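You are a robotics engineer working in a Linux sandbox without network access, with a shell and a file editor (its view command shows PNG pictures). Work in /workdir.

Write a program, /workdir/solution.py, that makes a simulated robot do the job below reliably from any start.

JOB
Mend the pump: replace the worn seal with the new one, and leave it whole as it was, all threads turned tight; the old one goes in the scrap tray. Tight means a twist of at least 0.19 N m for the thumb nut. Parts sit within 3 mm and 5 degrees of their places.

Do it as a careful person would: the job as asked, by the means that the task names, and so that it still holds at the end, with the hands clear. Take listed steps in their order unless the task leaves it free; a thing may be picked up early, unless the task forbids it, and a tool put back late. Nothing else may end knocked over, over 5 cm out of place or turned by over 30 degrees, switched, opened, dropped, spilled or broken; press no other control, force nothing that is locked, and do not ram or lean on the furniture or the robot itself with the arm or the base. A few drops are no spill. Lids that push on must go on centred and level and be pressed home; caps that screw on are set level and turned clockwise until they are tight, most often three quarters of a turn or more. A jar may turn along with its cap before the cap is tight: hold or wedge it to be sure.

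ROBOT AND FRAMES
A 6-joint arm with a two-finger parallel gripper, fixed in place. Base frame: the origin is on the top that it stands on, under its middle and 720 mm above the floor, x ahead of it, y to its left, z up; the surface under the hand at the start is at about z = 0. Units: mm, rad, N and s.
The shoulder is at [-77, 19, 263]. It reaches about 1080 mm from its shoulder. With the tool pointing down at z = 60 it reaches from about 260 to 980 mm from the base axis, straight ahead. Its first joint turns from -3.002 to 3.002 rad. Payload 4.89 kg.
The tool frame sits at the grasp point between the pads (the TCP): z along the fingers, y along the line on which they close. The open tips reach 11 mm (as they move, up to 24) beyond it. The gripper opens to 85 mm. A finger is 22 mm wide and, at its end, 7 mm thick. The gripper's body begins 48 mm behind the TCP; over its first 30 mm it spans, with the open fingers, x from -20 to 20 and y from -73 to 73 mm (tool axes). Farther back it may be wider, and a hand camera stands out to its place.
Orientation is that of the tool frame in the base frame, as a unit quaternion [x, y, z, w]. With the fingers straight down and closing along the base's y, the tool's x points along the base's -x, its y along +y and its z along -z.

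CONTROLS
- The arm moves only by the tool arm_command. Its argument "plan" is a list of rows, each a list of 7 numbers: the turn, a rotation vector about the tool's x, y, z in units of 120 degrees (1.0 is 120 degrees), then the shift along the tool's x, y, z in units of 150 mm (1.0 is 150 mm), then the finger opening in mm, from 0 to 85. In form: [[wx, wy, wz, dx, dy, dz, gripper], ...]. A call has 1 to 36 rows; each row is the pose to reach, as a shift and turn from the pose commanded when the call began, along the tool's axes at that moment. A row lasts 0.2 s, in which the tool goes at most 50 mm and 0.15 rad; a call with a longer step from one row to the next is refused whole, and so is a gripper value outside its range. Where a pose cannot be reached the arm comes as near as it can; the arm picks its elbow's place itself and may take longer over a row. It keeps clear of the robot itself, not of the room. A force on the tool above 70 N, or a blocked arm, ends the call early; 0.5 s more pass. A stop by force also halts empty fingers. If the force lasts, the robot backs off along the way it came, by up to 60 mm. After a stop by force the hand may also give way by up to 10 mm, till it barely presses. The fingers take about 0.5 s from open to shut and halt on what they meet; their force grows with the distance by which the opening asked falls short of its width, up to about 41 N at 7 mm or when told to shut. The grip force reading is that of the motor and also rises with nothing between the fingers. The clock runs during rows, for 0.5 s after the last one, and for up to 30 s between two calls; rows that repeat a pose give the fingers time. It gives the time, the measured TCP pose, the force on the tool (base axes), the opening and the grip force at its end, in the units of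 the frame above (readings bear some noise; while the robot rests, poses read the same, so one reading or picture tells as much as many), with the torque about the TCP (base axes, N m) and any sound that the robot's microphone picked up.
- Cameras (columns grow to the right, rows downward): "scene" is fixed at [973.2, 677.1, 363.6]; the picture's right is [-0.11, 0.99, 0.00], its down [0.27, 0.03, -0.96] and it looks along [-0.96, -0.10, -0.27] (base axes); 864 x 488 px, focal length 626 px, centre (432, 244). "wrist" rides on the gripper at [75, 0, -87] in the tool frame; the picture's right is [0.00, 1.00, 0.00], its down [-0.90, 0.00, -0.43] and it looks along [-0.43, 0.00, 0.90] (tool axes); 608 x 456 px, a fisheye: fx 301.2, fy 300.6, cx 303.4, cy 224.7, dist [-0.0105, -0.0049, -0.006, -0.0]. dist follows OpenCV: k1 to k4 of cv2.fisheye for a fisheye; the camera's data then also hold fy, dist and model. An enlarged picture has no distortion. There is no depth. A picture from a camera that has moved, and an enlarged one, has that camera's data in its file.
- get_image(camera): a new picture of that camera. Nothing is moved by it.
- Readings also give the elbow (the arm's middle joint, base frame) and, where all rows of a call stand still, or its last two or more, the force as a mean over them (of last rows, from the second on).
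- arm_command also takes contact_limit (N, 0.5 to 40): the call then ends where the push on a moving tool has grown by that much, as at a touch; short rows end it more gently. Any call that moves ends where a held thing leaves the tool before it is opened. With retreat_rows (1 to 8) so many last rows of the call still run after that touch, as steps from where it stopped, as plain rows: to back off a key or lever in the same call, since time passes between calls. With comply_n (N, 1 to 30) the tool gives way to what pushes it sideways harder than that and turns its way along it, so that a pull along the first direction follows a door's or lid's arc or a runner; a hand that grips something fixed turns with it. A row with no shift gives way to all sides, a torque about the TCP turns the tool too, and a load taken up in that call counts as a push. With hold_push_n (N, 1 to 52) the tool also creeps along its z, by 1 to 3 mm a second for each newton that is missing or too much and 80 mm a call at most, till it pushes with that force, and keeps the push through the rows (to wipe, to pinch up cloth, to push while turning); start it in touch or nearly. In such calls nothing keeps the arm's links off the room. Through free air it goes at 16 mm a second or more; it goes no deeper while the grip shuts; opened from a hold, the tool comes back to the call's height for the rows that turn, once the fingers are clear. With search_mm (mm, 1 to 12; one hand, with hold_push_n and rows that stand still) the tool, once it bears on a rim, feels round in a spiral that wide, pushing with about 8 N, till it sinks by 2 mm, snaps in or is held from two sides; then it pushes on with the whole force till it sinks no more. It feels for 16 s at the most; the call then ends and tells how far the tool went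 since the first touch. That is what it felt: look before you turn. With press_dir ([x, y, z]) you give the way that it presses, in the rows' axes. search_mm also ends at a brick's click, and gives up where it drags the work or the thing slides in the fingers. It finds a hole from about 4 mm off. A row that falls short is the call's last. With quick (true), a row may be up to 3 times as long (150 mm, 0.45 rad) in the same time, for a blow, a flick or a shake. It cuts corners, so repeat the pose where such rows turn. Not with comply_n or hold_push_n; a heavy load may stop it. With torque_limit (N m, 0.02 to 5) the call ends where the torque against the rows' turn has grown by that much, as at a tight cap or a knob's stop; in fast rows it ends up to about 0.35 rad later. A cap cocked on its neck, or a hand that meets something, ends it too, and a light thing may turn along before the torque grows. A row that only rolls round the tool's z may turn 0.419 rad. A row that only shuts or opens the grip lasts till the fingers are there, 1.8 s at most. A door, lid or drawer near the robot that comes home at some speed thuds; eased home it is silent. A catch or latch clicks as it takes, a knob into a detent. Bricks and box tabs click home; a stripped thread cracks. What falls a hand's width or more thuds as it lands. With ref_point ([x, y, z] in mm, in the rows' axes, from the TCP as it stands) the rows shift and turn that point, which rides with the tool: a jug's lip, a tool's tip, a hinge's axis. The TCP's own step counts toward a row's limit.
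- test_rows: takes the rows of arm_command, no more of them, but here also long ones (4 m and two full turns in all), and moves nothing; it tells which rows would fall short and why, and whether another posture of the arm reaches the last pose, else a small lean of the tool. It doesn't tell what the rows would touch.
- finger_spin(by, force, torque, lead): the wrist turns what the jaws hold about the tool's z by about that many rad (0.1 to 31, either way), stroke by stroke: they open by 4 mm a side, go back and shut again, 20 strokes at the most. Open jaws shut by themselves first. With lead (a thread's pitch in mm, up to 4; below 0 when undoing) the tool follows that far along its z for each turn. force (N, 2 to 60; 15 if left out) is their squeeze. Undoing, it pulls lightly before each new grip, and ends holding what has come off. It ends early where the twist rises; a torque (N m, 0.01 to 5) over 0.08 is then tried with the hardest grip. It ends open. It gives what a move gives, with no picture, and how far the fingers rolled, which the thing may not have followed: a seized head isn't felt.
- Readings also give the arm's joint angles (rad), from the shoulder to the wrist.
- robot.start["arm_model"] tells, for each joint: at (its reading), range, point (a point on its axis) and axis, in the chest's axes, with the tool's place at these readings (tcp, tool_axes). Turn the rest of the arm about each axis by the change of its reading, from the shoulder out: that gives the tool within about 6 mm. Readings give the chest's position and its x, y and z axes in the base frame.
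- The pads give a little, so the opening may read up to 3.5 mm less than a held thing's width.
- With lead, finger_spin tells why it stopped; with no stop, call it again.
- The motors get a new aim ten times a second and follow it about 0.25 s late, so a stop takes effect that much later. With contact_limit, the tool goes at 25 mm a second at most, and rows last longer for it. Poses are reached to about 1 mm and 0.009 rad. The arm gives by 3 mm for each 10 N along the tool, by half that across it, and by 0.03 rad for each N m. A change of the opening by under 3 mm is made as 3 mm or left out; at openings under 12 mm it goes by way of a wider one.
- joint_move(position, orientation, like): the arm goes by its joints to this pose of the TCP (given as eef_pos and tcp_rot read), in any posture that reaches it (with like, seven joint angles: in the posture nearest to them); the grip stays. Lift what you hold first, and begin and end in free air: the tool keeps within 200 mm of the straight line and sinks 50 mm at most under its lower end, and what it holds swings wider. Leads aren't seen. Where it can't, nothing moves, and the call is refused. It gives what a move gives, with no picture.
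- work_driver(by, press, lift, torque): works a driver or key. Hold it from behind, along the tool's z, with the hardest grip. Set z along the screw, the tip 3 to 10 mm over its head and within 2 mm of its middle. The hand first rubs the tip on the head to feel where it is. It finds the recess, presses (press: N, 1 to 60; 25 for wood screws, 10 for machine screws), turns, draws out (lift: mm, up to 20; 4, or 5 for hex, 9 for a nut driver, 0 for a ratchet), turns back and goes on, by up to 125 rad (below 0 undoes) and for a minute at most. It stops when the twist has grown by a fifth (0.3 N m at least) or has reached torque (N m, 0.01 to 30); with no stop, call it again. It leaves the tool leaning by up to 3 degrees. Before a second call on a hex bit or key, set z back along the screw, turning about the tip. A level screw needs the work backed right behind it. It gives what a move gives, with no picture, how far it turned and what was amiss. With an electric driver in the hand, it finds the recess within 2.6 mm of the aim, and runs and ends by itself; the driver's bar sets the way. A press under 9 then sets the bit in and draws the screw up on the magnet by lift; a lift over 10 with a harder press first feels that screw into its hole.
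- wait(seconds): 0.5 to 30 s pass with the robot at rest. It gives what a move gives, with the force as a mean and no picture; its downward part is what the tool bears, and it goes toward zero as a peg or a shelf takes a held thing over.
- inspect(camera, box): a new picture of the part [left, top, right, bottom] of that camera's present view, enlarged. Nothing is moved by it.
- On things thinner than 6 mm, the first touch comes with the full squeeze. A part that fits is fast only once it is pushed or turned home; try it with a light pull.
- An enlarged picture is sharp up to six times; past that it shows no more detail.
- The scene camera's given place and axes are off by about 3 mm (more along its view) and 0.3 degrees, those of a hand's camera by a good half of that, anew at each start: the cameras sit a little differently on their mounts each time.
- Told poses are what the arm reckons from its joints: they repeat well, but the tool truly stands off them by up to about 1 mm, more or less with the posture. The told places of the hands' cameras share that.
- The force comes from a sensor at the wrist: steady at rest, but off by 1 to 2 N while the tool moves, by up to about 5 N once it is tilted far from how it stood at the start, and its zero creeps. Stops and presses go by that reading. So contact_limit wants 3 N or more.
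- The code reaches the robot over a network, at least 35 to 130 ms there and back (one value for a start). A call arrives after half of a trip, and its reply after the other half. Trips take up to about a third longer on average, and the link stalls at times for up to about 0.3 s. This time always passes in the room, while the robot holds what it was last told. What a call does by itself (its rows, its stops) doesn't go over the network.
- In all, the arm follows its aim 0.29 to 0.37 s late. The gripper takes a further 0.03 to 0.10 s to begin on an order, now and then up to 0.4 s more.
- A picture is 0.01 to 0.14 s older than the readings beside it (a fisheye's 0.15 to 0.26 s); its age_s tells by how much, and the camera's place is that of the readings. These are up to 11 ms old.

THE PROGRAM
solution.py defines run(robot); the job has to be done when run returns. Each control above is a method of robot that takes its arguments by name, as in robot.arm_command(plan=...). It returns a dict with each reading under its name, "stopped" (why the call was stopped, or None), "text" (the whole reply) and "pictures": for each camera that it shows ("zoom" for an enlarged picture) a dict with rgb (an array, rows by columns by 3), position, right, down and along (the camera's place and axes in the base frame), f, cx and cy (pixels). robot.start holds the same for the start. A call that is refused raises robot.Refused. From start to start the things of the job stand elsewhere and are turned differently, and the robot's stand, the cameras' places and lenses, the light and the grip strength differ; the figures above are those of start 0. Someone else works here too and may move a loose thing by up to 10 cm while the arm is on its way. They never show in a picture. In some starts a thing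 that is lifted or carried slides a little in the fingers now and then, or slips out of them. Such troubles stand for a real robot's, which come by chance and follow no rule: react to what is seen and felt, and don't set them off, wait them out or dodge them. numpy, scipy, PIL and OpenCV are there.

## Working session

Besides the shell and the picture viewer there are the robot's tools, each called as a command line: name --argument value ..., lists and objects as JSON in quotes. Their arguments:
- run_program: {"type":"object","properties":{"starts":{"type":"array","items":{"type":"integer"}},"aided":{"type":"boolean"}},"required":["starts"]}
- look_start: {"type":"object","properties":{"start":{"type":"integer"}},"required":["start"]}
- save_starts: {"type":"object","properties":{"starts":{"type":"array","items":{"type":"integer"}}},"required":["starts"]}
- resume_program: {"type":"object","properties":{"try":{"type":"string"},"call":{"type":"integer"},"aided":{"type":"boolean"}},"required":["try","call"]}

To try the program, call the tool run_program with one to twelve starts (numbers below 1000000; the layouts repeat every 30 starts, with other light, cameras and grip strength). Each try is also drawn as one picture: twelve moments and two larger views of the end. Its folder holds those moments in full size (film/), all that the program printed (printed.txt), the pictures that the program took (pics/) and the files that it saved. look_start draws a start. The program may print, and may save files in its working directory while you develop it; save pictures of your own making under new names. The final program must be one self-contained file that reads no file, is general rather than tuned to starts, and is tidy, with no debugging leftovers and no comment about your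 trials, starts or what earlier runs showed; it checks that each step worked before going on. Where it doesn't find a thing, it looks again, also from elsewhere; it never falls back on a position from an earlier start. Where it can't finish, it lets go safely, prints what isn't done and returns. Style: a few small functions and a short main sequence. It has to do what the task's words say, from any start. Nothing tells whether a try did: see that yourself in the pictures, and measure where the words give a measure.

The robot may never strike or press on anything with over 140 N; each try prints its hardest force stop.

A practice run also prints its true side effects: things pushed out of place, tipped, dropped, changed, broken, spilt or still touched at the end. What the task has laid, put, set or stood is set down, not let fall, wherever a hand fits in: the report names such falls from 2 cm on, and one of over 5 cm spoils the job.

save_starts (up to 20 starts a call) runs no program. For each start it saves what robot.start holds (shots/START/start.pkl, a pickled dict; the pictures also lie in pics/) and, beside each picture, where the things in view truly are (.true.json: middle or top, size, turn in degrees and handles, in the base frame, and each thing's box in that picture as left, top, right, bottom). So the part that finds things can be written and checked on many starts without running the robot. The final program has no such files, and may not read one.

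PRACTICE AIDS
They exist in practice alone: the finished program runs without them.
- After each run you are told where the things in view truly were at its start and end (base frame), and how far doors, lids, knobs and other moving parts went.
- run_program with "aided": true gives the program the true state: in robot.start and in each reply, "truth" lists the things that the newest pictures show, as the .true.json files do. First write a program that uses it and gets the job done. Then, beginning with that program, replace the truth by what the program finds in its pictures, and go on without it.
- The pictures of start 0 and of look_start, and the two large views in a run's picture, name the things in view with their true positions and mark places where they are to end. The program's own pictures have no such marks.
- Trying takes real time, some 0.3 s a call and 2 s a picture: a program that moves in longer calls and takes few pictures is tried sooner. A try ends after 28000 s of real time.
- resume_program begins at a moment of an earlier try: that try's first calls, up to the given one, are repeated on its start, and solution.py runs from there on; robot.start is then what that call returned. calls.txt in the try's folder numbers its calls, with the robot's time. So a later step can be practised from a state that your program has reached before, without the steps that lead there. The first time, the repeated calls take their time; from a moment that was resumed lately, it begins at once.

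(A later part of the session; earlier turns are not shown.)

```bash
cd /workdir && cat p3_job.py
```

```text
# ---------------------------------------------------------------- finding things

# Blocks in the pump's frame, mirrored in x: middle x, half length, half width, top.
BASE_BLOCKS = [(0, 75, 50, 10), (0, 40, 23, BODY_TOP)]
HEAD_BLOCKS = [(0, 38, 18, HEAD_TOP)]
PIN_BLOCKS = [(0, 5, 5, PLUNGER_TOP), (STUD_X, 3, 3, STUD_TOP)]
FITTING_BLOCKS = [(0, 8, 27, 70), (STUD_X, 13, 13, HEAD_TOP + 15)]
# Where the camera goes to look around, in the pump's frame.
OUTLOOKS = [(0, -150), (0, 30), (-180, -60), (180, -60), (-150, -240), (150, -240)]
CLOSING_IN = (2, 1.5, 1, 0.6, 0.6, 0.35, 0.35)     # how far edges are sought in each round of a fit


def search_views(arm):
    """The scene camera's picture, then the hand camera's from places round the base."""
    yield View(arm.robot.get_image(camera="scene")["pictures"]["scene"])
    start = azimuth(arm.pose.p)
    for swing in (0, -0.5, 0.5, 0):
        arm.go(down(450 * heading(start + swing) + (OUTLOOK + 50) * Z, start + swing + np.pi))
        yield arm.look()
        yield View(arm.robot.get_image(camera="scene")["pictures"]["scene"])


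def find_pump(arm):
    """The pump's pose to a few mm, checked from above."""
    arm.rise(OUTLOOK + 30)
    for view in search_views(arm):
        guess = spot_pump(view)
        if guess:
            arm.go(down(guess.p + (OUTLOOK + 30) * Z, azimuth(guess.p) + np.pi))
            guess = spot_pump(arm.look()) or guess
            poses = [level(guess.p, guess.yaw + flip + off) for flip in (0, np.pi) for off in np.arange(-0.2, 0.21, 0.04)]
            pose, share = fit_model(arm.zoom(guess.p + STUD_TOP * Z, 65), PUMP_EDGES, poses, 14, (4, 4, 5, 0, 0, 0.05))
            if share > 0.55:
                return level([*pose.p[:2], 0], pose.yaw)
    raise Trouble("the pump was not found")


def side_views(arm, pump):
    """Pairs of close pictures of the pump's top, from opposite sides."""
    for off in (0, 0.5, -0.5):
        views = []
        for side in (SQUARE, -SQUARE):
            arm.go(down(pump.p + (HOVER + 10) * Z, pump.yaw + side + off), exact=True)
            views.append(arm.zoom(pump.p + STUD_TOP * Z, 62))
        yield views


def calibrate(arm, pump):
    """Views from two sides fix both the pump's pose and the camera's place on the hand."""
    for views in side_views(arm, pump):
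        seen = [fit_model(view, PUMP_EDGES, [pump], 9, (3, 3, 3, 0, 0, 0.03))[0].p for view in views]
        rough = level(np.mean(seen, 0) * [1, 1, 0], pump.yaw)
        shift = Pose(views[0].camera.R.inv().apply(rough.p - seen[0]))
        for view in views:
            view.camera *= shift
        pose, matched, offset = fit_edges(views, PUMP_EDGES, rough, (3, 3, 0, 0, 0, 0.03), CLOSING_IN, mount_error=2.0)
        if matched.mean() > 0.62:
            arm.mount *= shift * Pose(offset)
            return pose
    raise Trouble("the pump could not be measured")


class Bench:
    """What stands where, as far as it has been seen."""

    def __init__(self, arm):
        self.arm = arm
        self.pump = calibrate(arm, find_pump(arm))
        self.front = self.pump.yaw - SQUARE
        self.studs = self.pump.at([-STUD_X * X, STUD_X * X])
        self.cells = self.pump.at(grid(np.arange(-420, 420, CELL), np.arange(-420, 170, CELL)))
        self.head_on = True
        self.overview = self.bare = self.tray = self.left = None
        self.dealt_with, self.blocked = [], []     # places of nuts to pass over; grasps that failed

    def height(self, points, blocks, margin=0.0):
        x, y, _ = np.moveaxis(abs(self.pump.inv().at(points)), -1, 0)
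        return np.max([top * (abs(x - middle) < long + margin) * (y < wide + margin)
                       for middle, long, wide, top in blocks], 0)

    def ground(self, points):
        return self.height(points, BASE_BLOCKS + HEAD_BLOCKS * self.head_on)

    def look_from(self, x, y):
        """Put the camera high over this place of the pump's frame, keeping the hand well before the leaflet."""
        place = self.pump.at([x, min(y + self.arm.mount.p[0], 110), 0])
        self.arm.rise(HOVER)
        self.arm.opening = 85
        self.arm.go(down(np.clip(apart(place, 0), 400, 920) * heading(azimuth(place)) + OUTLOOK * Z, self.front))

    def views(self):
        for number, place in enumerate(OUTLOOKS):
            self.look_from(*place)
            view = self.arm.look()
            if number == 0:
                self.overview, self.bare = view, view.bare()
            yield view

    def blobs(self, view, kind):
        """The middles of the patches that have this part's colour and about its size."""
        cells = self.cells + (self.ground(self.cells) + kind.half)[..., None] * Z
        depth = view.patches(kind.colour, cells)
        least = 3 if kind is HEAD else 4.5
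        peaks, count = ndimage.label((depth == ndimage.maximum_filter(depth, 11)) & (depth > least) & (depth < 20))
        return [cells[peaks == k + 1].mean(0) for k in range(count)]

    def measure(self, kind, point):
        """The pose of the part at about this point, or None if it is not there."""
        reach = 5 + kind.radius / 4
        view = self.arm.zoom(point, kind.radius + reach + 12)
        pose, share = fit_model(view, kind.edges, attitudes(kind, point), reach)
        if share < 0.5:
            return None
        alike = {NUT: NEW_SEAL, NEW_SEAL: NUT}.get(kind)
        if share < 0.75 and alike and fit_model(view, alike.edges, attitudes(alike, point), reach)[1] > share:
            return None
        if self.left and apart(pose.p, self.left.p) < 20 and pose.axis @ self.left.axis < -0.8:
            return pose * Pose(0 * Z, turn(np.pi * X))    # its ends were told apart better in the fingers
        return pose

    def find(self, kind, near=None):
        """The part's pose, seen alike from two places, which a drawing of it would not be."""
        for view in self.views():
            points = sorted(self.blobs(view, kind), key=lambda p: apart(p, self.pump.p if near is None else near))
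            if near is not None:    # glare can hide a part's colour
                points.insert(sum(apart(p, near) < 20 for p in points), near)
            for point in [p for p in points if all(apart(p, other) > 15 for other in self.dealt_with)][:7]:
                first = self.measure(kind, point)
                if first:
                    x, y, _ = self.pump.inv().at(first.p)
                    self.look_from(x + np.copysign(100, x), y)
                    second = self.measure(kind, first.p)
                    if second and np.linalg.norm(second.p - first.p) < 10:
                        return second
        raise Trouble(f"the {kind.name} was not found")

    def spot_tray(self, view):
        """The middle of the scrap tray's floor, or None if it is not in view."""
        depth = view.patches("red", self.cells + 14 * Z)
        return self.cells[depth > 0.8 * depth.max()].mean(0) + 4 * Z if depth.max() > 28 else None

    def find_tray(self):
        for view in self.views():
            self.tray = self.spot_tray(view)
            if self.tray is not None:
                return self.tray
        raise Trouble("the scrap tray was not found")

    def free_spot(self, kind):
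        """Bare bench in front of the pump, with room for the part and the fingers."""
        room = ndimage.distance_transform_edt(self.overview.sample(self.bare, self.cells) > 0.5, CELL)
        x, y, _ = np.moveaxis(self.pump.inv().at(self.cells), -1, 0)
        cost = np.hypot(x, y + 130) + 10 * np.maximum(kind.opening / 2 + 32 - room, 0)
        cost[(y > -105) | (y < -230) | (abs(apart(self.cells, 0) - 630) > 260) | (room < kind.opening / 2 + 10)] = np.inf
        if np.isinf(cost.min()):
            raise Trouble(f"there is no room for the {kind.name}")
        return self.cells.reshape(-1, 3)[cost.argmin()]

    def crowding(self, tool, kind, part):
        """How awkward this pose of the hand is: near the pump, the leaflet behind it, other things or the arm's limits."""
        points = tool.at(hand_outline(kind.opening))
        pump = self.height(points, BASE_BLOCKS + PIN_BLOCKS + (HEAD_BLOCKS + FITTING_BLOCKS) * self.head_on, 3)
        leaflet = 2 * (self.pump.inv().at(points)[:, 1] - max(70, self.pump.inv().at(part)[1] + 13))
        low = points[(points[:, 2] < 35) & (apart(points, part) > kind.radius + 25)]
        clutter = np.sum(self.overview.sample(self.bare, low) < 0.5)
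        again = sum(max(1 - apart(tool.at(20 * Z), old.at(20 * Z)) / 12 - 2 * abs(np.sin(tool.yaw - old.yaw)), 0)
                    for old in self.blocked)
        strained = np.cos(tool.yaw - azimuth(tool.p)) > 0.85 or not 400 < apart(tool.at(-WRIST_BACK * Z), 0) < REACH
        return (0.2 * np.clip(np.maximum(pump, leaflet) - points[:, 2], 0, 10).sum() + 0.5 * clutter
                + 20 * (again + strained) + 40 * abs(tool.R.apply(Y)[2]) - np.cos(tool.yaw - self.front))


# ---------------------------------------------------------------- handling parts

def foot(kind, part):
    """The height of a part's lowest point."""
    slant = np.sin(part.tilt)
    return part.p[2] - kind.half * abs(np.cos(part.tilt)) - kind.radius * slant * (slant > 0.2)


def span(kind, part, tool):
    """The part's width between the fingers."""
    return 2 * (kind.half if abs(part.axis @ tool.R.apply(Y)) > 0.7 else kind.radius)


def grasp(bench, kind, part, yaw, lean, aside=0.0):
    """A pose of the tool for gripping a part, with the fingertips just clear of what it lies on."""
    tool = down(part.p, yaw) * Pose(0 * Z, turn(lean * Y)) * Pose((4 * abs(lean) - kind.grip) * Z + aside * X)
    tips = tool.at(hand_outline(2 * kind.radius))[:, 2].min()
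    return tool.raised(max(max(foot(kind, part), bench.ground(part.p)) + 1 - tips, 0))


def grasps(bench, kind, part, asides=(0,)):
    """Tool poses that would grip a part, each with its awkwardness.

    A round part that is not upright is gripped across its level diameter, if possible by a hand that leans
    toward its top, so that leaning the other way turns it over.  One on its rim may be taken by its faces."""
    lean = min(part.tilt / 2, np.pi / 4) * (part.tilt > 0.2 and kind in (NUT, NEW_SEAL))
    if kind is HEAD:
        yaws = part.yaw + np.array([-SQUARE, SQUARE])
    elif np.sin(part.tilt) < 0.2:
        yaws = bench.front + np.arange(24) * np.pi / 12
    else:
        yaws = azimuth(part.axis) + np.arange(0, 4, 1 if np.sin(part.tilt) > 0.95 else 2) * SQUARE
    for yaw in yaws:
        for angle, aside in {(lean, 0), (-lean, 0), *((0, aside) for aside in asides)}:
            tool = grasp(bench, kind, part, yaw, angle, aside)
            cost = bench.crowding(tool, kind, part.p) + aside ** 2 / 10 - 10 * (tool.inv() * part).tilt
            if abs(angle) > 0.6:
                cost += min(bench.crowding(grasp(bench, kind, part, yaw, -angle), kind, part.p), 4)
            yield tool, cost


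def choose_grasp(bench, kind, part):
    """The least awkward grasp that has bare ground under the fingers."""
    view = bench.arm.look()
    bare = view.bare()

    def room(tool):
        across = np.arange(span(kind, part, tool) / 2 + 5, kind.opening / 2 + 10)
        return view.sample(bare, tool.at(grid(np.arange(-12, 13), np.append(across, -across), kind.grip))).mean()

    return min(grasps(bench, kind, part, (0, -4, 4, -7, 7)), key=lambda g: g[1] - 40 * room(g[0]))[0]


def grip_on(bench, kind, part):
    arm = bench.arm
    tool = choose_grasp(bench, kind, part)
    arm.opening = kind.opening
    arm.hover(tool)
    arm.go(tool.raised(25), exact=True)
    if not arm.touch(tool) or arm.pose.p[2] < tool.p[2] + 3:
        arm.grip(0, kind)
        if arm.width < span(kind, part, tool) + 1.4:
            return
        arm.grip(kind.opening)
    bench.blocked.append(tool)
    raise Astray(f"the fingers met something beside the {kind.name}")


def lift(arm, height=38):
    """Draw the gripped part up off whatever it sits on."""
    if arm.move(arm.pose.raised(height), step=5, contact_limit=20):
        kind = arm.holding
        arm.grip(kind.opening)
        raise Astray(f"the {kind.name} is stuck")


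def look_in_hand(arm):
    """Measure how the part sits in the fingers now."""
    kind, was = arm.holding, arm.held
    view = arm.zoom(arm.pose.at(was.p), kind.radius + 18)
    view.camera = arm.mount
    swings = np.arange(-4, 5) * 0.2
    if kind is not HEAD and abs(was.axis @ (arm.mount.p - was.p)) > 60:     # an end faces the camera: which one?
        swings = np.append(swings, swings + np.pi)
    poses = [Pose(was.p + deeper * Z, turn(swing * Y) * was.R) for deeper in (-4, 0, 4) for swing in swings]
    pose, share = fit_model(view, kind.edges, poses, 8, (3, 1, 4, 0.03, 0.15, 0.02))
    if share < 0.5:
        raise Astray(f"the {kind.name} cannot be made out in the fingers")
    arm.held = pose


def held_lean(arm):
    """How far the held part is swung from upright between the fingers."""
    x, y, z = arm.held.axis
    return np.arctan2(-x, -z) if abs(y) < 0.7 else 0.0


def aim(arm, place, yaw):
    """The tool's pose that stands the held part at a place, the head with its front toward yaw.

    The part is to stand upright; if the hand cannot lean that far, on its rim or else upside down."""
    spin = azimuth(arm.held.R.apply(-Y)) if arm.holding is HEAD else 0.0
    lean = held_lean(arm)
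    lean -= np.sign(lean) * SQUARE * np.ceil(abs(lean) / SQUARE - 0.6)
    return down(place, yaw) * Pose(arm.held.p, turn(np.clip(lean, -0.8, 0.8) * Y) * turn(spin * Z)).inv()


def release(arm):
    arm.grip(arm.holding.opening)
    arm.rise(HOVER)


def lower(bench, tool):
    """Lower the held part at about this pose of the tool until something bears it, and let go."""
    arm = bench.arm
    arm.go(tool.raised(25))
    if not arm.touch(tool.raised(-12)):
        raise Trouble(f"nothing bears the {arm.holding.name}")
    bench.left = arm.pose * arm.held
    release(arm)


def set_down(bench, floor):
    """Stand the held part on this point of the bench or the tray, so that it is easy to pick up again."""
    arm, kind = bench.arm, bench.arm.holding
    place = floor + kind.half * Z

    def awkwardness(tool):
        return bench.crowding(tool, kind, place) + min(cost for _, cost in grasps(bench, kind, tool * arm.held))

    yaws = [bench.front] if kind is HEAD else bench.front + np.arange(12) * np.pi / 6
    tool = min((aim(arm, place, yaw) for yaw in yaws), key=awkwardness)
    arm.hover(tool)
    lower(bench, tool)


def park(bench):
    """Set the held part down on the bench.  One that is being turned over stays on its spot if there is room."""
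    arm, kind = bench.arm, bench.arm.holding
    here = np.append(arm.pose.at(arm.held.p)[:2], kind.half)
    tool = aim(arm, here, arm.pose.yaw)
    if arm.pose.tilt < 2.5 and bench.ground(here) == 0 and bench.crowding(tool, kind, here) < 3:
        lower(bench, tool)
    else:
        set_down(bench, bench.free_spot(kind))


def scrap(bench):
    """Lay the held part in the tray, checking from above that the tray still stands there."""
    arm = bench.arm
    for _ in range(3):
        arm.hover(down(bench.tray + HOVER * Z, bench.front))
        seen, expected = bench.spot_tray(arm.look()), bench.tray
        if seen is None:
            break
        bench.tray = seen
        if apart(seen, expected) < 20:
            return set_down(bench, seen)
    raise Astray("the scrap tray has moved")


def seat(bench, place, yaw, pin_top):
    """Lower the held part over its pins until it bears at its place."""
    arm, kind = bench.arm, bench.arm.holding
    depth = pin_top - (place[2] - kind.half)
    slack = min(depth / 2, 4)

    def gap():
        return arm.pose.at(arm.held.p)[2] - place[2]

    def straight_aim():
        if arm.held.tilt < np.pi - 0.15 or abs(arm.held.p[0]) > 6:
            raise Astray(f"the {kind.name} sits askew in the fingers")
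        return aim(arm, place, yaw)

    for _ in range(3):
        arm.hover(straight_aim())
        look_in_hand(arm)
        tool = straight_aim()
        arm.go(tool.raised(depth + 5), exact=True)
        arm.touch(tool.raised(-5))
        if gap() > slack:
            arm.send([(0 * Z, 0 * Z)] * 3, hold_push_n=8, search_mm=2.5)
        if -3.5 < gap() < slack:
            return
        lift(arm)
    raise Astray(f"the {kind.name} does not go on")


# ---------------------------------------------------------------- threads

def regrip(arm, stud, height, wrist):
    """Let go of the nut at this height on its stud, roll the wrist back and grip it again.

    Gives the twist that the sensor read while the hand was free."""
    arm.grip(NUT.opening - 4)
    arm.roll(wrist - arm.wrist)
    arm.go(down(stud + (height + NUT.grip + 0.5) * Z, arm.pose.yaw))
    zero = arm.twist
    arm.grip(0, NUT)
    return zero


def comes_off(arm):
    return not arm.touch(arm.pose.raised(8), step=1)


def unscrew(bench, stud, height):
    """Turn a nut up its stud, stroke by stroke, until a light pull lifts it."""
    arm = bench.arm
    arm.opening = NUT.opening
    arm.hover(down(stud + HOVER * Z, bench.front))
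    arm.go(down(stud + HOVER * Z, bench.front))
    for _ in range(14):
        regrip(arm, stud, min(height, NUT_LOOSE), WRIST_END)
        arm.roll(-WRIST_END - arm.wrist, PITCH)
        height += PITCH * WRIST_END / np.pi
        if height > NUT_LOOSE - 0.5 and comes_off(arm):
            return
    raise Trouble("a thumb nut does not come undone")


def final_twist(arm, stud, height):
    """Twist a nut that has met the head in small steps.  Tells whether it is tight."""
    zero, most = regrip(arm, stud, height, 0.0), 0.0
    for _ in range(16):
        arm.roll(0.04)
        most = max(most, arm.twist - zero)
        if most > 0.3:
            break
    return most > 0.24


def screw_on(bench, stud):
    """Set the held nut on its stud, run it down and turn it tight."""
    arm = bench.arm
    seat(bench, stud + NUT_LOOSE * Z, bench.front, STUD_TOP)
    height, about = NUT_LOOSE, arm.held.p
    for _ in range(12):
        start = arm.wrist
        met = arm.roll(WRIST_END - start, PITCH, 0.4 if height > NUT_TIGHT + 1.3 else 0.17, about, torque_limit=0.1)
        height, about = max(height - PITCH * (arm.wrist - start) / (2 * np.pi), NUT_TIGHT), 0 * Z
        if met and final_twist(arm, stud, height):
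            return release(arm)
        regrip(arm, stud, height, -WRIST_END)
    if comes_off(arm):
        raise Astray("the thumb nut has not caught its thread")
    raise Trouble("a thumb nut does not turn tight")


# ---------------------------------------------------------------- the job

def take(bench, kind, part):
    """Pick a part up from where it was seen, unscrewing a nut that is on a stud."""
    arm, bench.left = bench.arm, None
    stud = min(bench.studs, key=lambda s: apart(s, part.p))
    if kind is NUT and apart(stud, part.p) < 6:
        unscrew(bench, stud, max(NUT_TIGHT, part.p[2] - 2.5))
        arm.held = Pose((NUT.grip + 0.5) * Z, turn(np.pi * X))
    else:
        gap = foot(kind, part) - bench.ground(part.p)
        if gap < (6 if part.tilt > 0.2 else 0):     # heights are what pictures tell worst
            part = part.raised(-gap)
        grip_on(bench, kind, part)
        arm.held = arm.pose.inv() * part
    lift(arm, 38 if part.p[2] > BODY_TOP else 20)
    look_in_hand(arm)


def bring(bench, kind, near, deliver, arrived):
    """Take a part and deliver it, again if need be, until it is seen to have arrived.  Gives its place."""
    arm = bench.arm
    for _ in range(20):
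        part = bench.find(kind, near)
        if arrived(part):
            return part.p
        try:
            take(bench, kind, part)
            deliver()
        except Astray as astray:
            print(f"Trying again: {astray}.")
            with suppress(Astray):
                if arm.holding:
                    park(bench)
        near = arm.pose.at(kind.grip * Z)
        near[2] = bench.ground(near) + kind.half
    raise Trouble(f"the {kind.name} could not be brought to its place")


def take_off(bench, kind, place):
    return bring(bench, kind, place, lambda: park(bench), lambda part: part.p[2] < 35)


def sits_at(part, place):
    return apart(part.p, place) < 5 and abs(part.p[2] - place[2]) < 4.5 and part.tilt < 0.3


def put_on(bench, kind, near, place, yaw, pin_top):
    def deliver():
        seat(bench, place, yaw, pin_top)
        release(bench.arm)

    bring(bench, kind, near, deliver,
          lambda part: sits_at(part, place) and (kind is not HEAD or abs(wrap(part.yaw - bench.pump.yaw)) < 0.08))


def scrap_worn_seal(bench, near):
    return bring(bench, WORN_SEAL, near, lambda: scrap(bench),
                 lambda part: apart(part.p, bench.find_tray()) < 50 and part.p[2] < 22)


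def check_pump(bench):
    """Both nuts have to stand as low as they did at first."""
    bench.arm.rise(HOVER + 10)
    for views in side_views(bench.arm, bench.pump):
        pose, matched, _ = fit_edges(views, NUT_TOPS, bench.pump, (2, 2, 3, 0, 0.02, 0.02), CLOSING_IN)
        if matched.mean() > 0.5 and np.linalg.norm(pose.p - bench.pump.p) < 1.5:
            return
    raise Trouble("the pump does not look as it did")


def mend(bench):
    """The steps of the job; each is named once it is done."""
    seal_seat = bench.pump.at((BODY_TOP + NEW_SEAL.half) * Z)
    head_seat = bench.pump.at((BODY_TOP + HEAD.half) * Z)
    for stud in bench.studs:
        bench.dealt_with.append(take_off(bench, NUT, stud + NUT_TIGHT * Z))
    nuts, bench.dealt_with = bench.dealt_with, []
    yield
    bench.head_on = False
    head = take_off(bench, HEAD, head_seat)
    yield
    scrap_worn_seal(bench, seal_seat)
    yield
    put_on(bench, NEW_SEAL, None, seal_seat, bench.front - SQUARE, PLUNGER_TOP)
    yield
    put_on(bench, HEAD, head, head_seat, bench.front, STUD_TOP)
    bench.head_on = True
    yield
    for stud, nut in zip(bench.studs, nuts):
        bring(bench, NUT, nut, lambda: screw_on(bench, stud), lambda part: sits_at(part, stud + NUT_TIGHT * Z))
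        bench.dealt_with.append(stud)
    check_pump(bench)
    yield


def withdraw(arm, bench):
    """Set down what is still held, open the fingers and go up."""
    with suppress(Trouble, arm.robot.Refused):
        if arm.holding:
            lift(arm)
            park(bench)
    with suppress(Trouble, arm.robot.Refused):
        if arm.holding:
            arm.touch(arm.pose.raised(-arm.pose.p[2]), step=4)
            arm.grip(arm.holding.opening)
        arm.rise(HOVER)
        arm.go(down([*arm.pose.p[:2], OUTLOOK], arm.pose.yaw))


def run(robot):
    arm, bench = Arm(robot), None
    steps = ["nuts off", "head off", "worn seal in the scrap tray", "new seal on", "head on", "nuts on and tight"]
    try:
        bench = Bench(arm)
        for _ in mend(bench):
            steps.pop(0)
        print("The pump is mended.")
    except (Trouble, robot.Refused) as trouble:
        print(f"Stopped: {trouble}.  Not done: {', '.join(steps)}.")
    finally:
        withdraw(arm, bench)
```

```bash
cd /workdir && cat p1_vision.py
```

```text
"""Replace the pump's seal: nuts off, head off, worn seal to the scrap tray,
new seal on, head on, nuts on and tight.  Units: mm, rad, N, N m."""
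from collections import defaultdict
from contextlib import suppress
from dataclasses import dataclass
from functools import cache

import cv2
import numpy as np
from scipy import ndimage
from scipy.spatial.transform import Rotation as Rot

X, Y, Z = np.eye(3)
SQUARE = np.pi / 2

# The pump's frame: on the bench under the plunger, x along the studs, y where the head's arrow points.
STUD_X = 28.0
BODY_TOP, HEAD_TOP, STUD_TOP = 50.0, 74.0, 84.0
PLUNGER_TOP, NUT_TIGHT, NUT_LOOSE = 66.0, 81.5, 87.7
PITCH = 1.0
CELL = 2.0              # the mesh of the bench's map
# Hue, its spread and the least saturation.
COLOURS = {"yellow": (45, 17, 0.27), "red": (0, 13, 0.42), "pale red": (4, 20, 0.25),
           "brown": (17, 11, 0.3), "blue": (208, 18, 0.4)}


class Trouble(Exception):
    """A step could not be done."""


class Astray(Trouble):
    """A part is not where it was thought to be, so it has to be looked for again."""


# ---------------------------------------------------------------- geometry

@dataclass
class Pose:
    p: np.ndarray
    R: Rot = Rot.identity()

    def at(self, points):
        points = np.asarray(points, float)
        return self.p + points @ self.R.as_matrix().T

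    def __mul__(self, other):
        return Pose(self.at(other.p), self.R * other.R)

    def inv(self):
        return Pose(-self.R.inv().apply(self.p), self.R.inv())

    def raised(self, by):
        return Pose(self.p + by * Z, self.R)

    @property
    def yaw(self):
        return azimuth(self.R.apply(X))

    @property
    def axis(self):
        return self.R.apply(Z)

    @property
    def tilt(self):
        return np.arccos(np.clip(self.axis[2], -1, 1))


def turn(vector):
    return Rot.from_rotvec(vector)


def level(p, yaw=0.0):
    return Pose(np.array(p, float), turn(yaw * Z))


def wrap(angle):
    return (angle + np.pi) % (2 * np.pi) - np.pi


def heading(angle):
    return np.array([np.cos(angle), np.sin(angle), 0.0])


def azimuth(vector):
    return np.arctan2(vector[1], vector[0])


def apart(a, b):
    """Level distance."""
    return np.linalg.norm((np.asarray(a) - b)[..., :2], axis=-1)


def grid(xs, ys, z=0.0):
    x, y = np.meshgrid(xs, ys)
    return np.stack([x, y, np.full(x.shape, float(z))], -1)


# ---------------------------------------------------------------- shapes
# An edge model has a row per point: place, tangent and two normals.  With equal normals the edge shows
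# whenever its face does; with unequal ones only as an outline, when one face is turned away.

def circle(radius, z, normals=((0, 1), (0, 1)), x=0.0, n=48):
    """The normals are given as (outward, upward)."""
    out = np.array([heading(a) for a in np.arange(n) * 2 * np.pi / n])
    return np.stack([radius * out + [x, 0, z], np.cross(Z, out), *(r * out + up * Z for r, up in normals)], 1)


def turned(profile, rings):
    """A round part: the corners of its outline from the top down and the rings on its ends, as (radius, z)."""
    (radius, shoulder), (_, hip) = profile[1:3]
    normals = [(0, 1), *(np.diff(profile, axis=0)[:, ::-1] * [-1, 1]), (0, -1)]
    wall = [[radius * heading(a) + z * Z, Z, heading(a - np.pi / 48), heading(a + np.pi / 48)]
            for a in np.arange(48) * np.pi / 24 for z in np.arange(hip + 0.5, shoulder, 1.2)]
    return np.concatenate([wall] + [circle(*corner, normals[k:k + 2]) for k, corner in enumerate(profile)]
                          + [circle(r, z, [(0, np.sign(z))] * 2) for r, z in rings])


def outline(corners, z, step=2.0):
    rows = []
    for a, b in zip(corners, np.roll(corners, -1, 0)):
        length = np.hypot(*(b - a))
        along = np.append(b - a, 0) / length
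        rows += [[np.append(a, z) + s * along, along, Z, Z] for s in np.arange(step / 2, length, step)]
    return np.array(rows)


def rectangle(x, y):
    return np.array([[-x, -y], [x, -y], [x, y], [-x, y]], float)


@dataclass(eq=False)
class Kind:
    name: str
    edges: np.ndarray   # about the part's middle, z up
    colour: str
    radius: float       # half the width at which it is gripped
    half: float         # half its height
    grip: float         # the TCP's height over its middle
    opening: float


ARROW = outline(np.array([[-2.6, -13], [2.6, -13], [2.6, 2.7], [7, 2.7], [0, 13], [-7, 2.7], [-2.6, 2.7]]), 12, step=1)
SEAL_EDGES = turned([(10.4, 5.5), (11, 4.9), (11, -4.9), (10.4, -5.5)],
                    [(5.07, 5.5), (6.62, 5.5), (9.2, 5.5), (10.3, -5.5), (5.07, -4.9)])
NUT_EDGES = turned([(11.6, 7.5), (12.3, 6.7), (12.3, -2.3), (7.9, -7.5)],
                   [(3.3, 7.5), (11.6, 7.5), (11.5, -2.7), (7.9, -7.5), (4.05, -7.5), (3.3, -6.8)])
HEAD_EDGES = np.concatenate([outline(rectangle(38, 18), 12), ARROW,
                             circle(3.6, 12, x=-STUD_X, n=24), circle(3.6, 12, x=STUD_X, n=24)])
NUT_TOPS = np.concatenate([circle(r, HEAD_TOP + 15, x=x) for r in (3.3, 11.6) for x in (-STUD_X, STUD_X)])
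PUMP_EDGES = np.concatenate([NUT_TOPS, ARROW + [(HEAD_TOP - 12) * Z, 0 * Z, 0 * Z, 0 * Z]])

NEW_SEAL = Kind("new seal", SEAL_EDGES, "yellow", 11.0, 5.5, 20.0, 36)
WORN_SEAL = Kind("worn seal", SEAL_EDGES, "brown", 11.0, 5.5, 20.0, 36)
NUT = Kind("thumb nut", NUT_EDGES, "yellow", 12.4, 7.5, 19.5, 38)
HEAD = Kind("pump head", HEAD_EDGES, "pale red", 38.0, 12.0, 8.0, 85)


# ---------------------------------------------------------------- pictures

class View:
    """A picture with its lens and its camera's pose."""

    def __init__(self, picture, camera=None):
        axes = np.array([picture[k] for k in ("right", "down", "along")])
        self.camera = camera or Pose(np.array(picture["position"], float), Rot.from_matrix(axes.T))
        self.lens = picture
        self.rgb = picture["rgb"].astype(np.float32) / 255

    def project(self, points):
        lens = self.lens
        x, y, z = np.moveaxis(self.camera.inv().at(points), -1, 0)
        if "dist" in lens:
            r = np.hypot(x, y) + 1e-9
            t = np.arctan2(r, z)
            scale = t * np.polyval([*lens["dist"][::-1], 1], t * t) / r
        else:
            scale = 1 / np.maximum(z, 1e-3)
        return np.stack([lens["cx"] - 0.5 + lens["f"] * x * scale,
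                         lens["cy"] - 0.5 + lens.get("fy", lens["f"]) * y * scale], -1)

    def pixels_per_mm(self, point):
        return self.lens["f"] / np.linalg.norm(point - self.camera.p)

    def sample(self, image, points):
        """The image's values where these points show; 0 outside of it."""
        return pick_pixels(image, self.project(points))

    def mask(self, colour):
        """Where the picture has this colour, once its greys are balanced."""
        rgb = cv2.GaussianBlur(self.rgb, (0, 0), 0.7)
        _, saturation, value = cv2.split(cv2.cvtColor(rgb, cv2.COLOR_RGB2HSV))
        grey = np.median(rgb[(saturation < 0.35) & (value > 0.25)], 0)
        hue, saturation, value = cv2.split(cv2.cvtColor(rgb / grey, cv2.COLOR_RGB2HSV))
        middle, spread, least = COLOURS[colour]
        return np.float32((abs((hue - middle + 180) % 360 - 180) < spread) & (saturation > least) & (value > 0.3))

    def slopes(self, blur):
        """Colour gradients across columns and rows, per blur width."""
        lab = cv2.GaussianBlur(cv2.cvtColor(self.rgb, cv2.COLOR_RGB2Lab), (0, 0), blur)
        return [cv2.Sobel(lab, -1, dx, 1 - dx, scale=blur / 8) for dx in (1, 0)]

    def patches(self, colour, cells):
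        """How deep each cell of a grid lies within a patch of that colour."""
        inside = ndimage.binary_fill_holes(self.sample(self.mask(colour), cells) > 0.5)
        return ndimage.distance_transform_edt(inside, CELL)

    def bare(self):
        """Where the picture shows plain surface."""
        return np.float32((np.linalg.norm(np.dstack(self.slopes(1.2)), axis=2) < 2) & (self.mask("red") < 0.5))


def pick_pixels(image, uv):
    flat = uv.reshape(-1, 2).astype(np.float32)
    rows = np.pad(flat, ((0, 1024 - len(flat) % 1024), (0, 0))).reshape(-1, 1024, 2)
    values = cv2.remap(image, rows, None, cv2.INTER_LINEAR)
    return values.reshape(-1, *image.shape[2:])[:len(flat)].reshape(*uv.shape[:-1], *image.shape[2:])


def seen_edges(view, edges, pose):
    """The model's points that face the camera, and their edges' normals in the picture."""
    sight = pose.inv().at(view.camera.p) - edges[:, 0]
    sight /= np.linalg.norm(sight, axis=1, keepdims=True)
    a, b = np.einsum("nkj,nj->kn", edges[:, 2:], sight)
    edges = edges[(a * b < 0) | ((a == b) & (a > 0.3))]
    along = view.project(pose.at(edges[:, 0] + 0.1 * edges[:, 1])) - view.project(pose.at(edges[:, 0]))
    along /= np.linalg.norm(along, axis=1, keepdims=True) + 1e-9
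    return edges[:, 0], along[:, ::-1] * [1, -1]


def edge_strength(gradients, uv, normals):
    """The change across an edge at these pixels, less the change along it."""
    gx, gy = (pick_pixels(g, uv) for g in gradients)
    nx, ny = normals[..., :1], normals[..., 1:]
    return np.linalg.norm(gx * nx + gy * ny, axis=-1) - np.linalg.norm(gy * nx - gx * ny, axis=-1)


def match_edges(view, gradients, edges, pose, reach):
    """For each visible model point the picture's edge within reach (mm): points, normals, pixels, weights."""
    points, normals = seen_edges(view, edges, pose)
    uv = view.project(pose.at(points))
    offsets = np.linspace(-1, 1, 21) * max(reach * view.pixels_per_mm(pose.p), 1.5)
    strength = edge_strength(gradients, uv[:, None] + offsets[:, None] * normals[:, None], normals[:, None])
    inner = strength[:, 1:-1]
    peaks = np.where((inner >= strength[:, :-2]) & (inner > strength[:, 2:]), np.maximum(inner, 0), 0)
    best = 1 + np.argmax(peaks * (1 - 0.5 * np.linspace(-1, 1, 19) ** 2), 1)
    before, top, after = (strength[np.arange(len(uv)), best + k] for k in (-1, 0, 1))
    found = peaks.max(1) > 0
    fine = np.where(found, 0.5 * (after - before) / np.maximum(2 * top - before - after, 1e-6), 0)
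    shift = offsets[best] + fine * (offsets[1] - offsets[0])
    return points, normals, uv + shift[:, None] * normals, found * np.clip((top - 0.6) / 1.5, 0, 1)


def fit_edges(views, edges, pose, freedom, reaches, mount_error=1e-6):
    """Refine a model's pose on the pictures' edges.

    freedom: how far the pose may be off, in shift and turn.  mount_error: how far the camera may be off.
    Gives the pose, the weight with which each edge point was found in place, and the camera's offset
    along its own axes."""
    sigma = np.append(np.maximum(freedom, 1e-6), [mount_error] * 3)
    gradients = [v.slopes(max(0.9, 0.1 * v.pixels_per_mm(pose.p))) for v in views]

    def placed(x, offset=0):
        return Pose(pose.p + x[:3] - offset, turn(x[3:6]) * pose.R)

    def misses(x):
        return np.concatenate([
            ((v.project(placed(x, v.camera.R.apply(x[6:])).at(points)) - uv) * normals).sum(1) / v.pixels_per_mm(pose.p)
            for v, (points, normals, uv, _) in zip(views, matches)])

    x = np.zeros(9)
    for reach in reaches:
        matches = [match_edges(v, g, edges, placed(x, v.camera.R.apply(x[6:])), reach) for v, g in zip(views, gradients)]
        clear = np.concatenate([m[3] for m in matches])
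        miss = misses(x)
        jacobian = np.stack([misses(x + 1e-4 * e) - miss for e in np.eye(9)], 1) / 1e-4
        step = np.zeros(9)
        for _ in range(4):
            weight = clear / (1 + ((miss + jacobian @ step) / (reach / 3)) ** 2) / 0.3 ** 2
            step = -np.linalg.solve(jacobian.T * weight @ jacobian + np.diag(sigma ** -2),
                                    jacobian.T * weight @ miss + x / sigma ** 2)
        x += step
    return placed(x), clear * (np.abs(misses(x)) < 0.25), x[6:]


def best_guesses(view, edges, poses, reach):
    """Slide each guessed pose across the picture; of each tilt, the few whose edges match best."""
    gradients = view.slopes(max(1.0, 0.35 * view.pixels_per_mm(poses[0].p)))
    steps = np.arange(-reach, reach + 0.1, 0.7)
    shifts = grid(steps, steps).reshape(-1, 3)
    ranked = defaultdict(list)
    for pose in poses:
        points, normals = (a[::1 + len(a) // 70] for a in seen_edges(view, edges, pose))
        middle = pose.at(edges[:, 0].mean(0))
        slide = view.project(middle + shifts) - view.project(middle)
        strength = edge_strength(gradients, view.project(pose.at(points)) + slide[:, None], normals[None])
        score = np.clip(strength / 4, 0, 1).sum(1) / (len(points) + 10)
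        ranked[round(pose.tilt, 1)].append((score.max(), Pose(pose.p + shifts[score.argmax()], pose.R)))
    return [pose for alike in ranked.values() for _, pose in sorted(alike, key=lambda r: -r[0])[:3]]


def fit_model(view, edges, poses, reach, freedom=(3, 3, 5, 0.15, 0.15, 0.1)):
    """The best fit that any of these guesses leads to, and the share of its edges that match."""
    fits = [fit_edges([view], edges, pose, freedom, (1, 0.8, 0.6, 0.6, 0.35, 0.35))
            for pose in best_guesses(view, edges, poses, reach)]
    pose, matched, _ = max(fits, key=lambda fit: np.sum(fit[1] - 0.4))
    return pose, matched.sum() / max(len(matched), 60)


def attitudes(kind, point):
    """The ways in which a loose part may lie there."""
    if kind is HEAD:
        return [level(point, yaw) for yaw in np.arange(0, 2 * np.pi, 0.08)]
    leaning = [Pose(point + 4 * Z, turn(tilt * heading(way)))
               for tilt in (0.35, 0.7, 1.05, SQUARE, 2.4) for way in np.arange(0, 2 * np.pi, 0.2)]
    return leaning + [Pose(point + rise * Z, turn(flip * X)) for rise in (0, 8) for flip in (0, np.pi)]


def spot_pump(view):
    """The pump's rough pose, but for a half turn: two brass nuts over a blue plate.  None if it isn't in view."""
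    yellow, blue = view.mask("yellow"), view.mask("blue")
    cells = grid(np.arange(-1000, 1000, 4), np.arange(-1000, 1000, 4)).reshape(-1, 3)
    nuts = cells[(view.sample(yellow, cells + STUD_TOP * Z) > 0.5) & (apart(cells, 0) < 1000)]
    inside = np.concatenate([outline(rectangle(71, 46), z, step=10)[:, 0] for z in (5, 10)])
    outside = outline(rectangle(86, 61), 5, step=10)[:, 0]
    best, pose = 0.2, None
    for yaw in np.arange(0, np.pi, 0.05) if len(nuts) else ():
        middles = nuts + STUD_X * heading(yaw)
        middles = middles[view.sample(yellow, middles + STUD_X * heading(yaw) + STUD_TOP * Z) > 0.5]
        if len(middles):
            on, off = (view.sample(blue, middles[:, None] + turn(yaw * Z).apply(p)).mean(1) for p in (inside, outside))
            score = on - 1.5 * off
            if score.max() > best:
                best, pose = score.max(), level(middles[score.argmax()], yaw)
    return pose
```

```bash
cd /workdir && cat devtail.py && cat devstart.py && cat d7.py && cat tr.sh && cat ed.py && ls runs | tail -30 && grep -h "grip_on\|width" runs/026_start106/trace.txt | head -20
```

```text
# ---- dev tracing
np.set_printoptions(precision=1, suppress=True, linewidth=200)
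_A = {}
def _f(x):
    if isinstance(x, Pose): return f'<{x.p} y{np.degrees(x.yaw):.1f} t{np.degrees(x.tilt):.1f}>'
    if isinstance(x, Kind): return x.name
    if isinstance(x, (np.ndarray, bool, int, str, type(None))): return str(x)
    if isinstance(x, (float, np.floating)): return f'{x:.2f}'
    if isinstance(x, (tuple, list)) and len(x) < 7: return '(' + ' '.join(map(_f, x)) + ')'
    return ''
def _log(*a):
    with open('trace.txt', 'a') as f: print(_A.get('clock'), f'c{_A.get("n", 0)}', *a, file=f)
def _trace(owner, name, args=True, extra=None):
    fn = owner[name] if isinstance(owner, dict) else getattr(owner, name)
    def g(*a, **k):
        try: r = fn(*a, **k)
        except Trouble as e:
            _log(name, 'RAISED', e); raise
        _log(name, *([_f(x) for x in a] if args else []), '->', _f(r), extra(*a) if extra else ''); return r
    if isinstance(owner, dict): owner[name] = g
    else: setattr(owner, name, g)
_note = Arm.note
def _n(self, reply):
    _A['clock'] = reply['clock']; _A['arm'] = self; _A['n'] = _A.get('n', -1) + 1
    t = reply.get('text', '')
    if reply.get('stopped') or 'out of reach' in t or 'sound' in t or 'search' in t or 'felt' in t:
        _log('   !', ' | '.join(l[:150] for l in t.split('\n') if not l.startswith(('chest', 'elbow', 'joint', 'mean', 'clock', 'tcp_rot'))))
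    return _note(self, reply)
Arm.note = _n
_G = globals()
_trace(_G, 'fit_model', False)
for _k in ('find_pump', 'bring', 'choose_grasp', 'set_down', 'unscrew', 'check_pump', 'grip_on'): _trace(_G, _k)
_trace(_G, 'calibrate', False, lambda a, p: f'mount {a.mount.p}')
_trace(_G, 'look_in_hand', False, lambda a: f'lean {np.degrees(held_lean(a)):.1f} w {a.width}')
_trace(_G, 'seat', True, lambda b, p, *_: f'err {b.arm.pose.at(b.arm.held.p) - p}')
_trace(_G, 'final_twist', True, lambda a, *_: f'twist {a.twist}')
for _k in ('find', 'spot_tray', 'blobs'): _trace(Bench, _k)
_fe = fit_edges
def fit_edges(views, *a, **k):
    r = _fe(views, *a, **k)
    if len(views) == 2: _log('two views', _f(r[0]), f'{r[1].mean():.2f}')
    return r
_rg = regrip
def regrip(arm, stud, h, w):
    z = _rg(arm, stud, h, w)
    if w == 0: _log('zero', z)
    return z
_pk = park
def park(bench):
    arm, kind = bench.arm, bench.arm.holding
    if arm.pose.tilt < 2.5:
        here = np.append(arm.pose.at(arm.held.p)[:2], kind.half); tool = aim(arm, here, arm.pose.yaw)
        _log('in place?', _f(tool), f'{bench.crowding(tool, kind, here):.1f}', bench.pump.inv().at(here))
    return _pk(bench)
import json
class Shim:
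    """resumed runs: a start with pose and wrist picture"""
    def __init__(self, robot):
        self.r = robot; w = robot.wait(seconds=0.5); g = robot.get_image(camera='wrist')
        self.start = dict(w, pictures=g['pictures'])
    def __getattr__(self, k): return getattr(self.r, k)
def resumed(robot, p, yaw, mount, head_on):
    arm = Arm(Shim(robot)); arm.mount.p = np.array(mount, float); arm.opening = min(85, arm.width)
    global calibrate, find_pump
    calibrate = lambda a, b: level([*p, 0], np.radians(yaw)); find_pump = lambda a: None
    bench = Bench(arm); bench.head_on = head_on
    return arm, bench
def truth(robot, name=None):
    seen = robot.get_image(camera='scene')['truth'] + robot.get_image(camera='wrist')['truth']
    return sorted({(t['name'], tuple(t['centre']), t['tilt']) for t in seen if t['name'] in ((name,) if name else ('new seal', 'worn seal', 'thumb nut', 'pump head'))})
def run(robot):
    arm, bench = resumed(robot, (198.1, 650.4), 44.8, (77.8, -0.8, -90.1), False)
    put_on(bench, NEW_SEAL, None, bench.pump.at((BODY_TOP + NEW_SEAL.half) * Z), bench.front - SQUARE, PLUNGER_TOP)
    withdraw(arm, bench)
#!/bin/bash
# tr.sh run_start from_time [to_time]
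awk -v a=${2:-0} -v b=${3:-99999} '$1>=a && $1<=b' runs/$1/trace.txt | grep -v -e blobs -e "${NOFIT:-fit_model}" | sed 's/| ft_torque[^|]*//; s/| grip_force[^|]*//; s/; the commanded pose.*//; s/the force on the tool changed by as much as was asked/touch/; s/gripper_width/w/' | cut -c1-190
def edit(f, pairs):
    s=open(f).read()
    for a,b in pairs:
        assert s.count(a)==1,(a,s.count(a))
        s=s.replace(a,b)
    open(f,'w').write(s)
022_start81
022_start83
022_start87
022_start88
023_start100
023_start101
023_start102
023_start104
023_start105
023_start111
023_start113
023_start118
023_start93
023_start95
023_start97
023_start99
024_start95
025_start97
026_start106
026_start107
026_start108
026_start110
026_start112
026_start114
026_start115
026_start116
026_start119
026_start125
026_start127
026_start130
117.1 c57    ! eef_pos: [360.6, 557.8, 36.6] | ft_force: [-0.2, -0.6, 0.3] | ft_torque: [0.1, -0.03, -0.02] | gripper_width: 0.0 | grip_force: 39.2 | stopped in row 11: the force on the tool changed by as much as was asked; the commanded pose now lies on the row's line, as far along as the tool got
227.7 c110    ! eef_pos: [384.7, 599.4, 27.6] | ft_force: [-0.4, -0.4, 0.6] | ft_torque: [0.09, -0.01, 0.01] | gripper_width: 24.8 | grip_force: 49.2 | stopped in row 16: the force on the tool changed by as much as was asked; the commanded pose now lies on the row's line, as far along as the tool got
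256.5 c125 grip_on  pump head <[267.9 650.   63.7] y45.0 t0.2> -> None 
269.8 c131    ! eef_pos: [358.7, 452.4, 22.1] | ft_force: [-0.2, -0.9, -3.6] | ft_torque: [0.12, -0.02, 0.0] | gripper_width: 76.0 | grip_force: 48.7 | stopped in row 15: the force on the tool changed by as much as was asked; the commanded pose now lies on the row's line, as far along as the tool got
299.0 c147 grip_on  worn seal <[268.8 650.   55.5] y-1.0 t0.4> -> None 
314.5 c154    ! eef_pos: [440.3, 792.3, 29.4] | ft_force: [-0.2, -0.2, 0.5] | ft_torque: [0.05, -0.04, 0.02] | gripper_width: 21.2 | grip_force: 49.2 | stopped in row 17: the force on the tool changed by as much as was asked; the commanded pose now lies on the row's line, as far along as the tool got
348.9 c172 grip_on  new seal <[203.7 537.    5.5] y0.2 t1.1> -> None 
367.3 c181    ! eef_pos: [268.2, 650.0, 75.8] | ft_force: [-0.2, -0.8, 0.6] | ft_torque: [0.1, -0.04, 0.02] | gripper_width: 22.0 | grip_force: 49.3 | stopped in row 15: the force on the tool changed by as much as was asked; the commanded pose now lies on the row's line, as far along as the tool got
395.9 c196 grip_on  pump head <[358.4 451.6  14.2] y45.2 t0.9> -> None 
412.9 c204    ! eef_pos: [268.8, 649.6, 72.6] | ft_force: [-0.5, -1.0, -2.2] | ft_torque: [0.14, -0.05, 0.01] | gripper_width: 76.0 | grip_force: 48.8 | stopped in row 20: the force on the tool changed by as much as was asked; the commanded pose now lies on the row's line, as far along as the tool got
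441.5 c219 grip_on  thumb nut <[345.  543.1   7.5] y0.6 t1.6> -> None 
443.3 c220    ! eef_pos: [345.1, 543.4, 47.1] | ft_force: [-0.6, -0.2, -0.8] | ft_torque: [0.02, -0.09, -0.01] | gripper_width: 0.0 | grip_force: 35.9 | stopped in row 6: the held thing left the tool; the commanded pose is now the measured one
463.6 c230 grip_on  thumb nut <[353.7 537.8   7.5] y-0.2 t1.1> -> None 
477.3 c238    ! eef_pos: [249.0, 630.6, 107.6] | ft_force: [0.2, -1.0, 1.0] | ft_torque: [0.12, -0.03, 0.0] | gripper_width: 24.4 | grip_force: 49.5 | stopped in row 6: the force on the tool changed by as much as was asked; the commanded pose now lies on the row's line, as far along as the tool got
550.0 c269    ! eef_pos: [248.8, 630.4, 101.7] | ft_force: [0.0, -1.3, 0.4] | ft_torque: [0.1, 0.36, -0.1] | gripper_width: 24.4 | grip_force: 48.7 | stopped in row 33: the torque grew by the amount asked; the commanded pose is now the measured one
592.9 c297 grip_on  thumb nut <[384.3 598.5   7.5] y-1.5 t0.4> -> None 
594.3 c298    ! eef_pos: [384.4, 598.1, 46.4] | ft_force: [-0.5, -0.5, -0.6] | ft_torque: [0.08, -0.06, -0.03] | gripper_width: 0.0 | grip_force: 39.4 | stopped in row 5: the held thing left the tool; the commanded pose is now the measured one
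615.6 c308 grip_on  thumb nut <[385.9 598.    7.5] y0.6 t0.7> -> None 
620.3 c311    ! eef_pos: [385.6, 597.6, 99.8] | ft_force: [-0.7, -0.3, -0.5] | ft_torque: [0.06, -0.07, 0.0] | gripper_width: 0.0 | grip_force: 37.0 | stopped in row 3: the held thing left the tool; the commanded pose is now the measured one
643.3 c322 grip_on  thumb nut <[401.7 593.9  12.5] y71.2 t90.4> -> None 
```

```bash
cd /workdir && ./tr.sh 026_start116 200 420 | cut -c1-200 | tail -70
```

```text
224.2 c104 unscrew  [182.5 635.   -0. ] 81.50 -> None 
227.9 c106 look_in_hand -> None lean 0.6 w 24.8
237.7 c109    ! eef_pos: [246.6, 457.1, 27.9] | ft_force: [0.5, -0.1, 1.0] | w: 24.8 | stopped in row 15: touch
240.5 c111 set_down  [247.5 456.8   0. ] -> None 
248.7 c115 find  thumb nut [247.2 456.5   7.5] -> <[246.3 456.5   6.2] y-0.0 t1.2> 
248.7 c115 bring  thumb nut [182.5 635.   81.5]   -> [246.3 456.5   6.2] 
257.6 c119 find  pump head [162.7 615.2  62. ] -> <[162.4 614.3  63.4] y45.0 t0.5> 
257.6 c119 choose_grasp  pump head <[162.4 614.3  63.4] y45.0 t0.5> -> <[162.4 614.3  71.4] y-45.0 t180.0> 
268.6 c124 grip_on  pump head <[162.4 614.3  63.4] y45.0 t0.5> -> None 
272.3 c126 look_in_hand -> None lean -0.1 w 76.0
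282.5 c130    ! eef_pos: [343.2, 544.9, 21.7] | ft_force: [0.3, -0.2, -2.2] | w: 76.0 | stopped in row 16: touch
285.2 c132 set_down  [343.7 544.4  -0. ] -> None 
292.9 c136 find  pump head [343.4 544.9  12. ] -> <[343.4 544.4  13.9] y44.9 t0.5> 
292.9 c136 bring  pump head [162.7 615.2  62. ]   -> [343.4 544.4  13.9] 
301.8 c140 find  worn seal [162.7 615.2  55.5] -> <[163.1 614.3  55.5] y0.0 t0.8> 
304.7 c141 spot_tray   -> [330.5 756.8   4. ] 
304.7 c141 choose_grasp  worn seal <[163.1 614.3  55.5] y0.0 t0.8> -> <[163.1 614.3  75.5] y-90.0 t180.0> 
314.5 c146 grip_on  worn seal <[163.1 614.3  55.5] y0.0 t0.8> -> None 
316.3 c147    ! eef_pos: [162.6, 614.5, 86.5] | ft_force: [0.1, 0.0, -2.0] | w: 9.2 | stopped in row 6: touch
317.4 c148    ! eef_pos: [163.0, 614.7, 92.2] | ft_force: [-1.3, -3.8, 12.3] | w: 0.0 | stops so far: 1, the hardest at 77 N | stopped in row 2: the force on the tool passed its limit at 77 
317.4 c148 find RAISED the arm met something on its way
317.4 c148 bring RAISED the arm met something on its way
```

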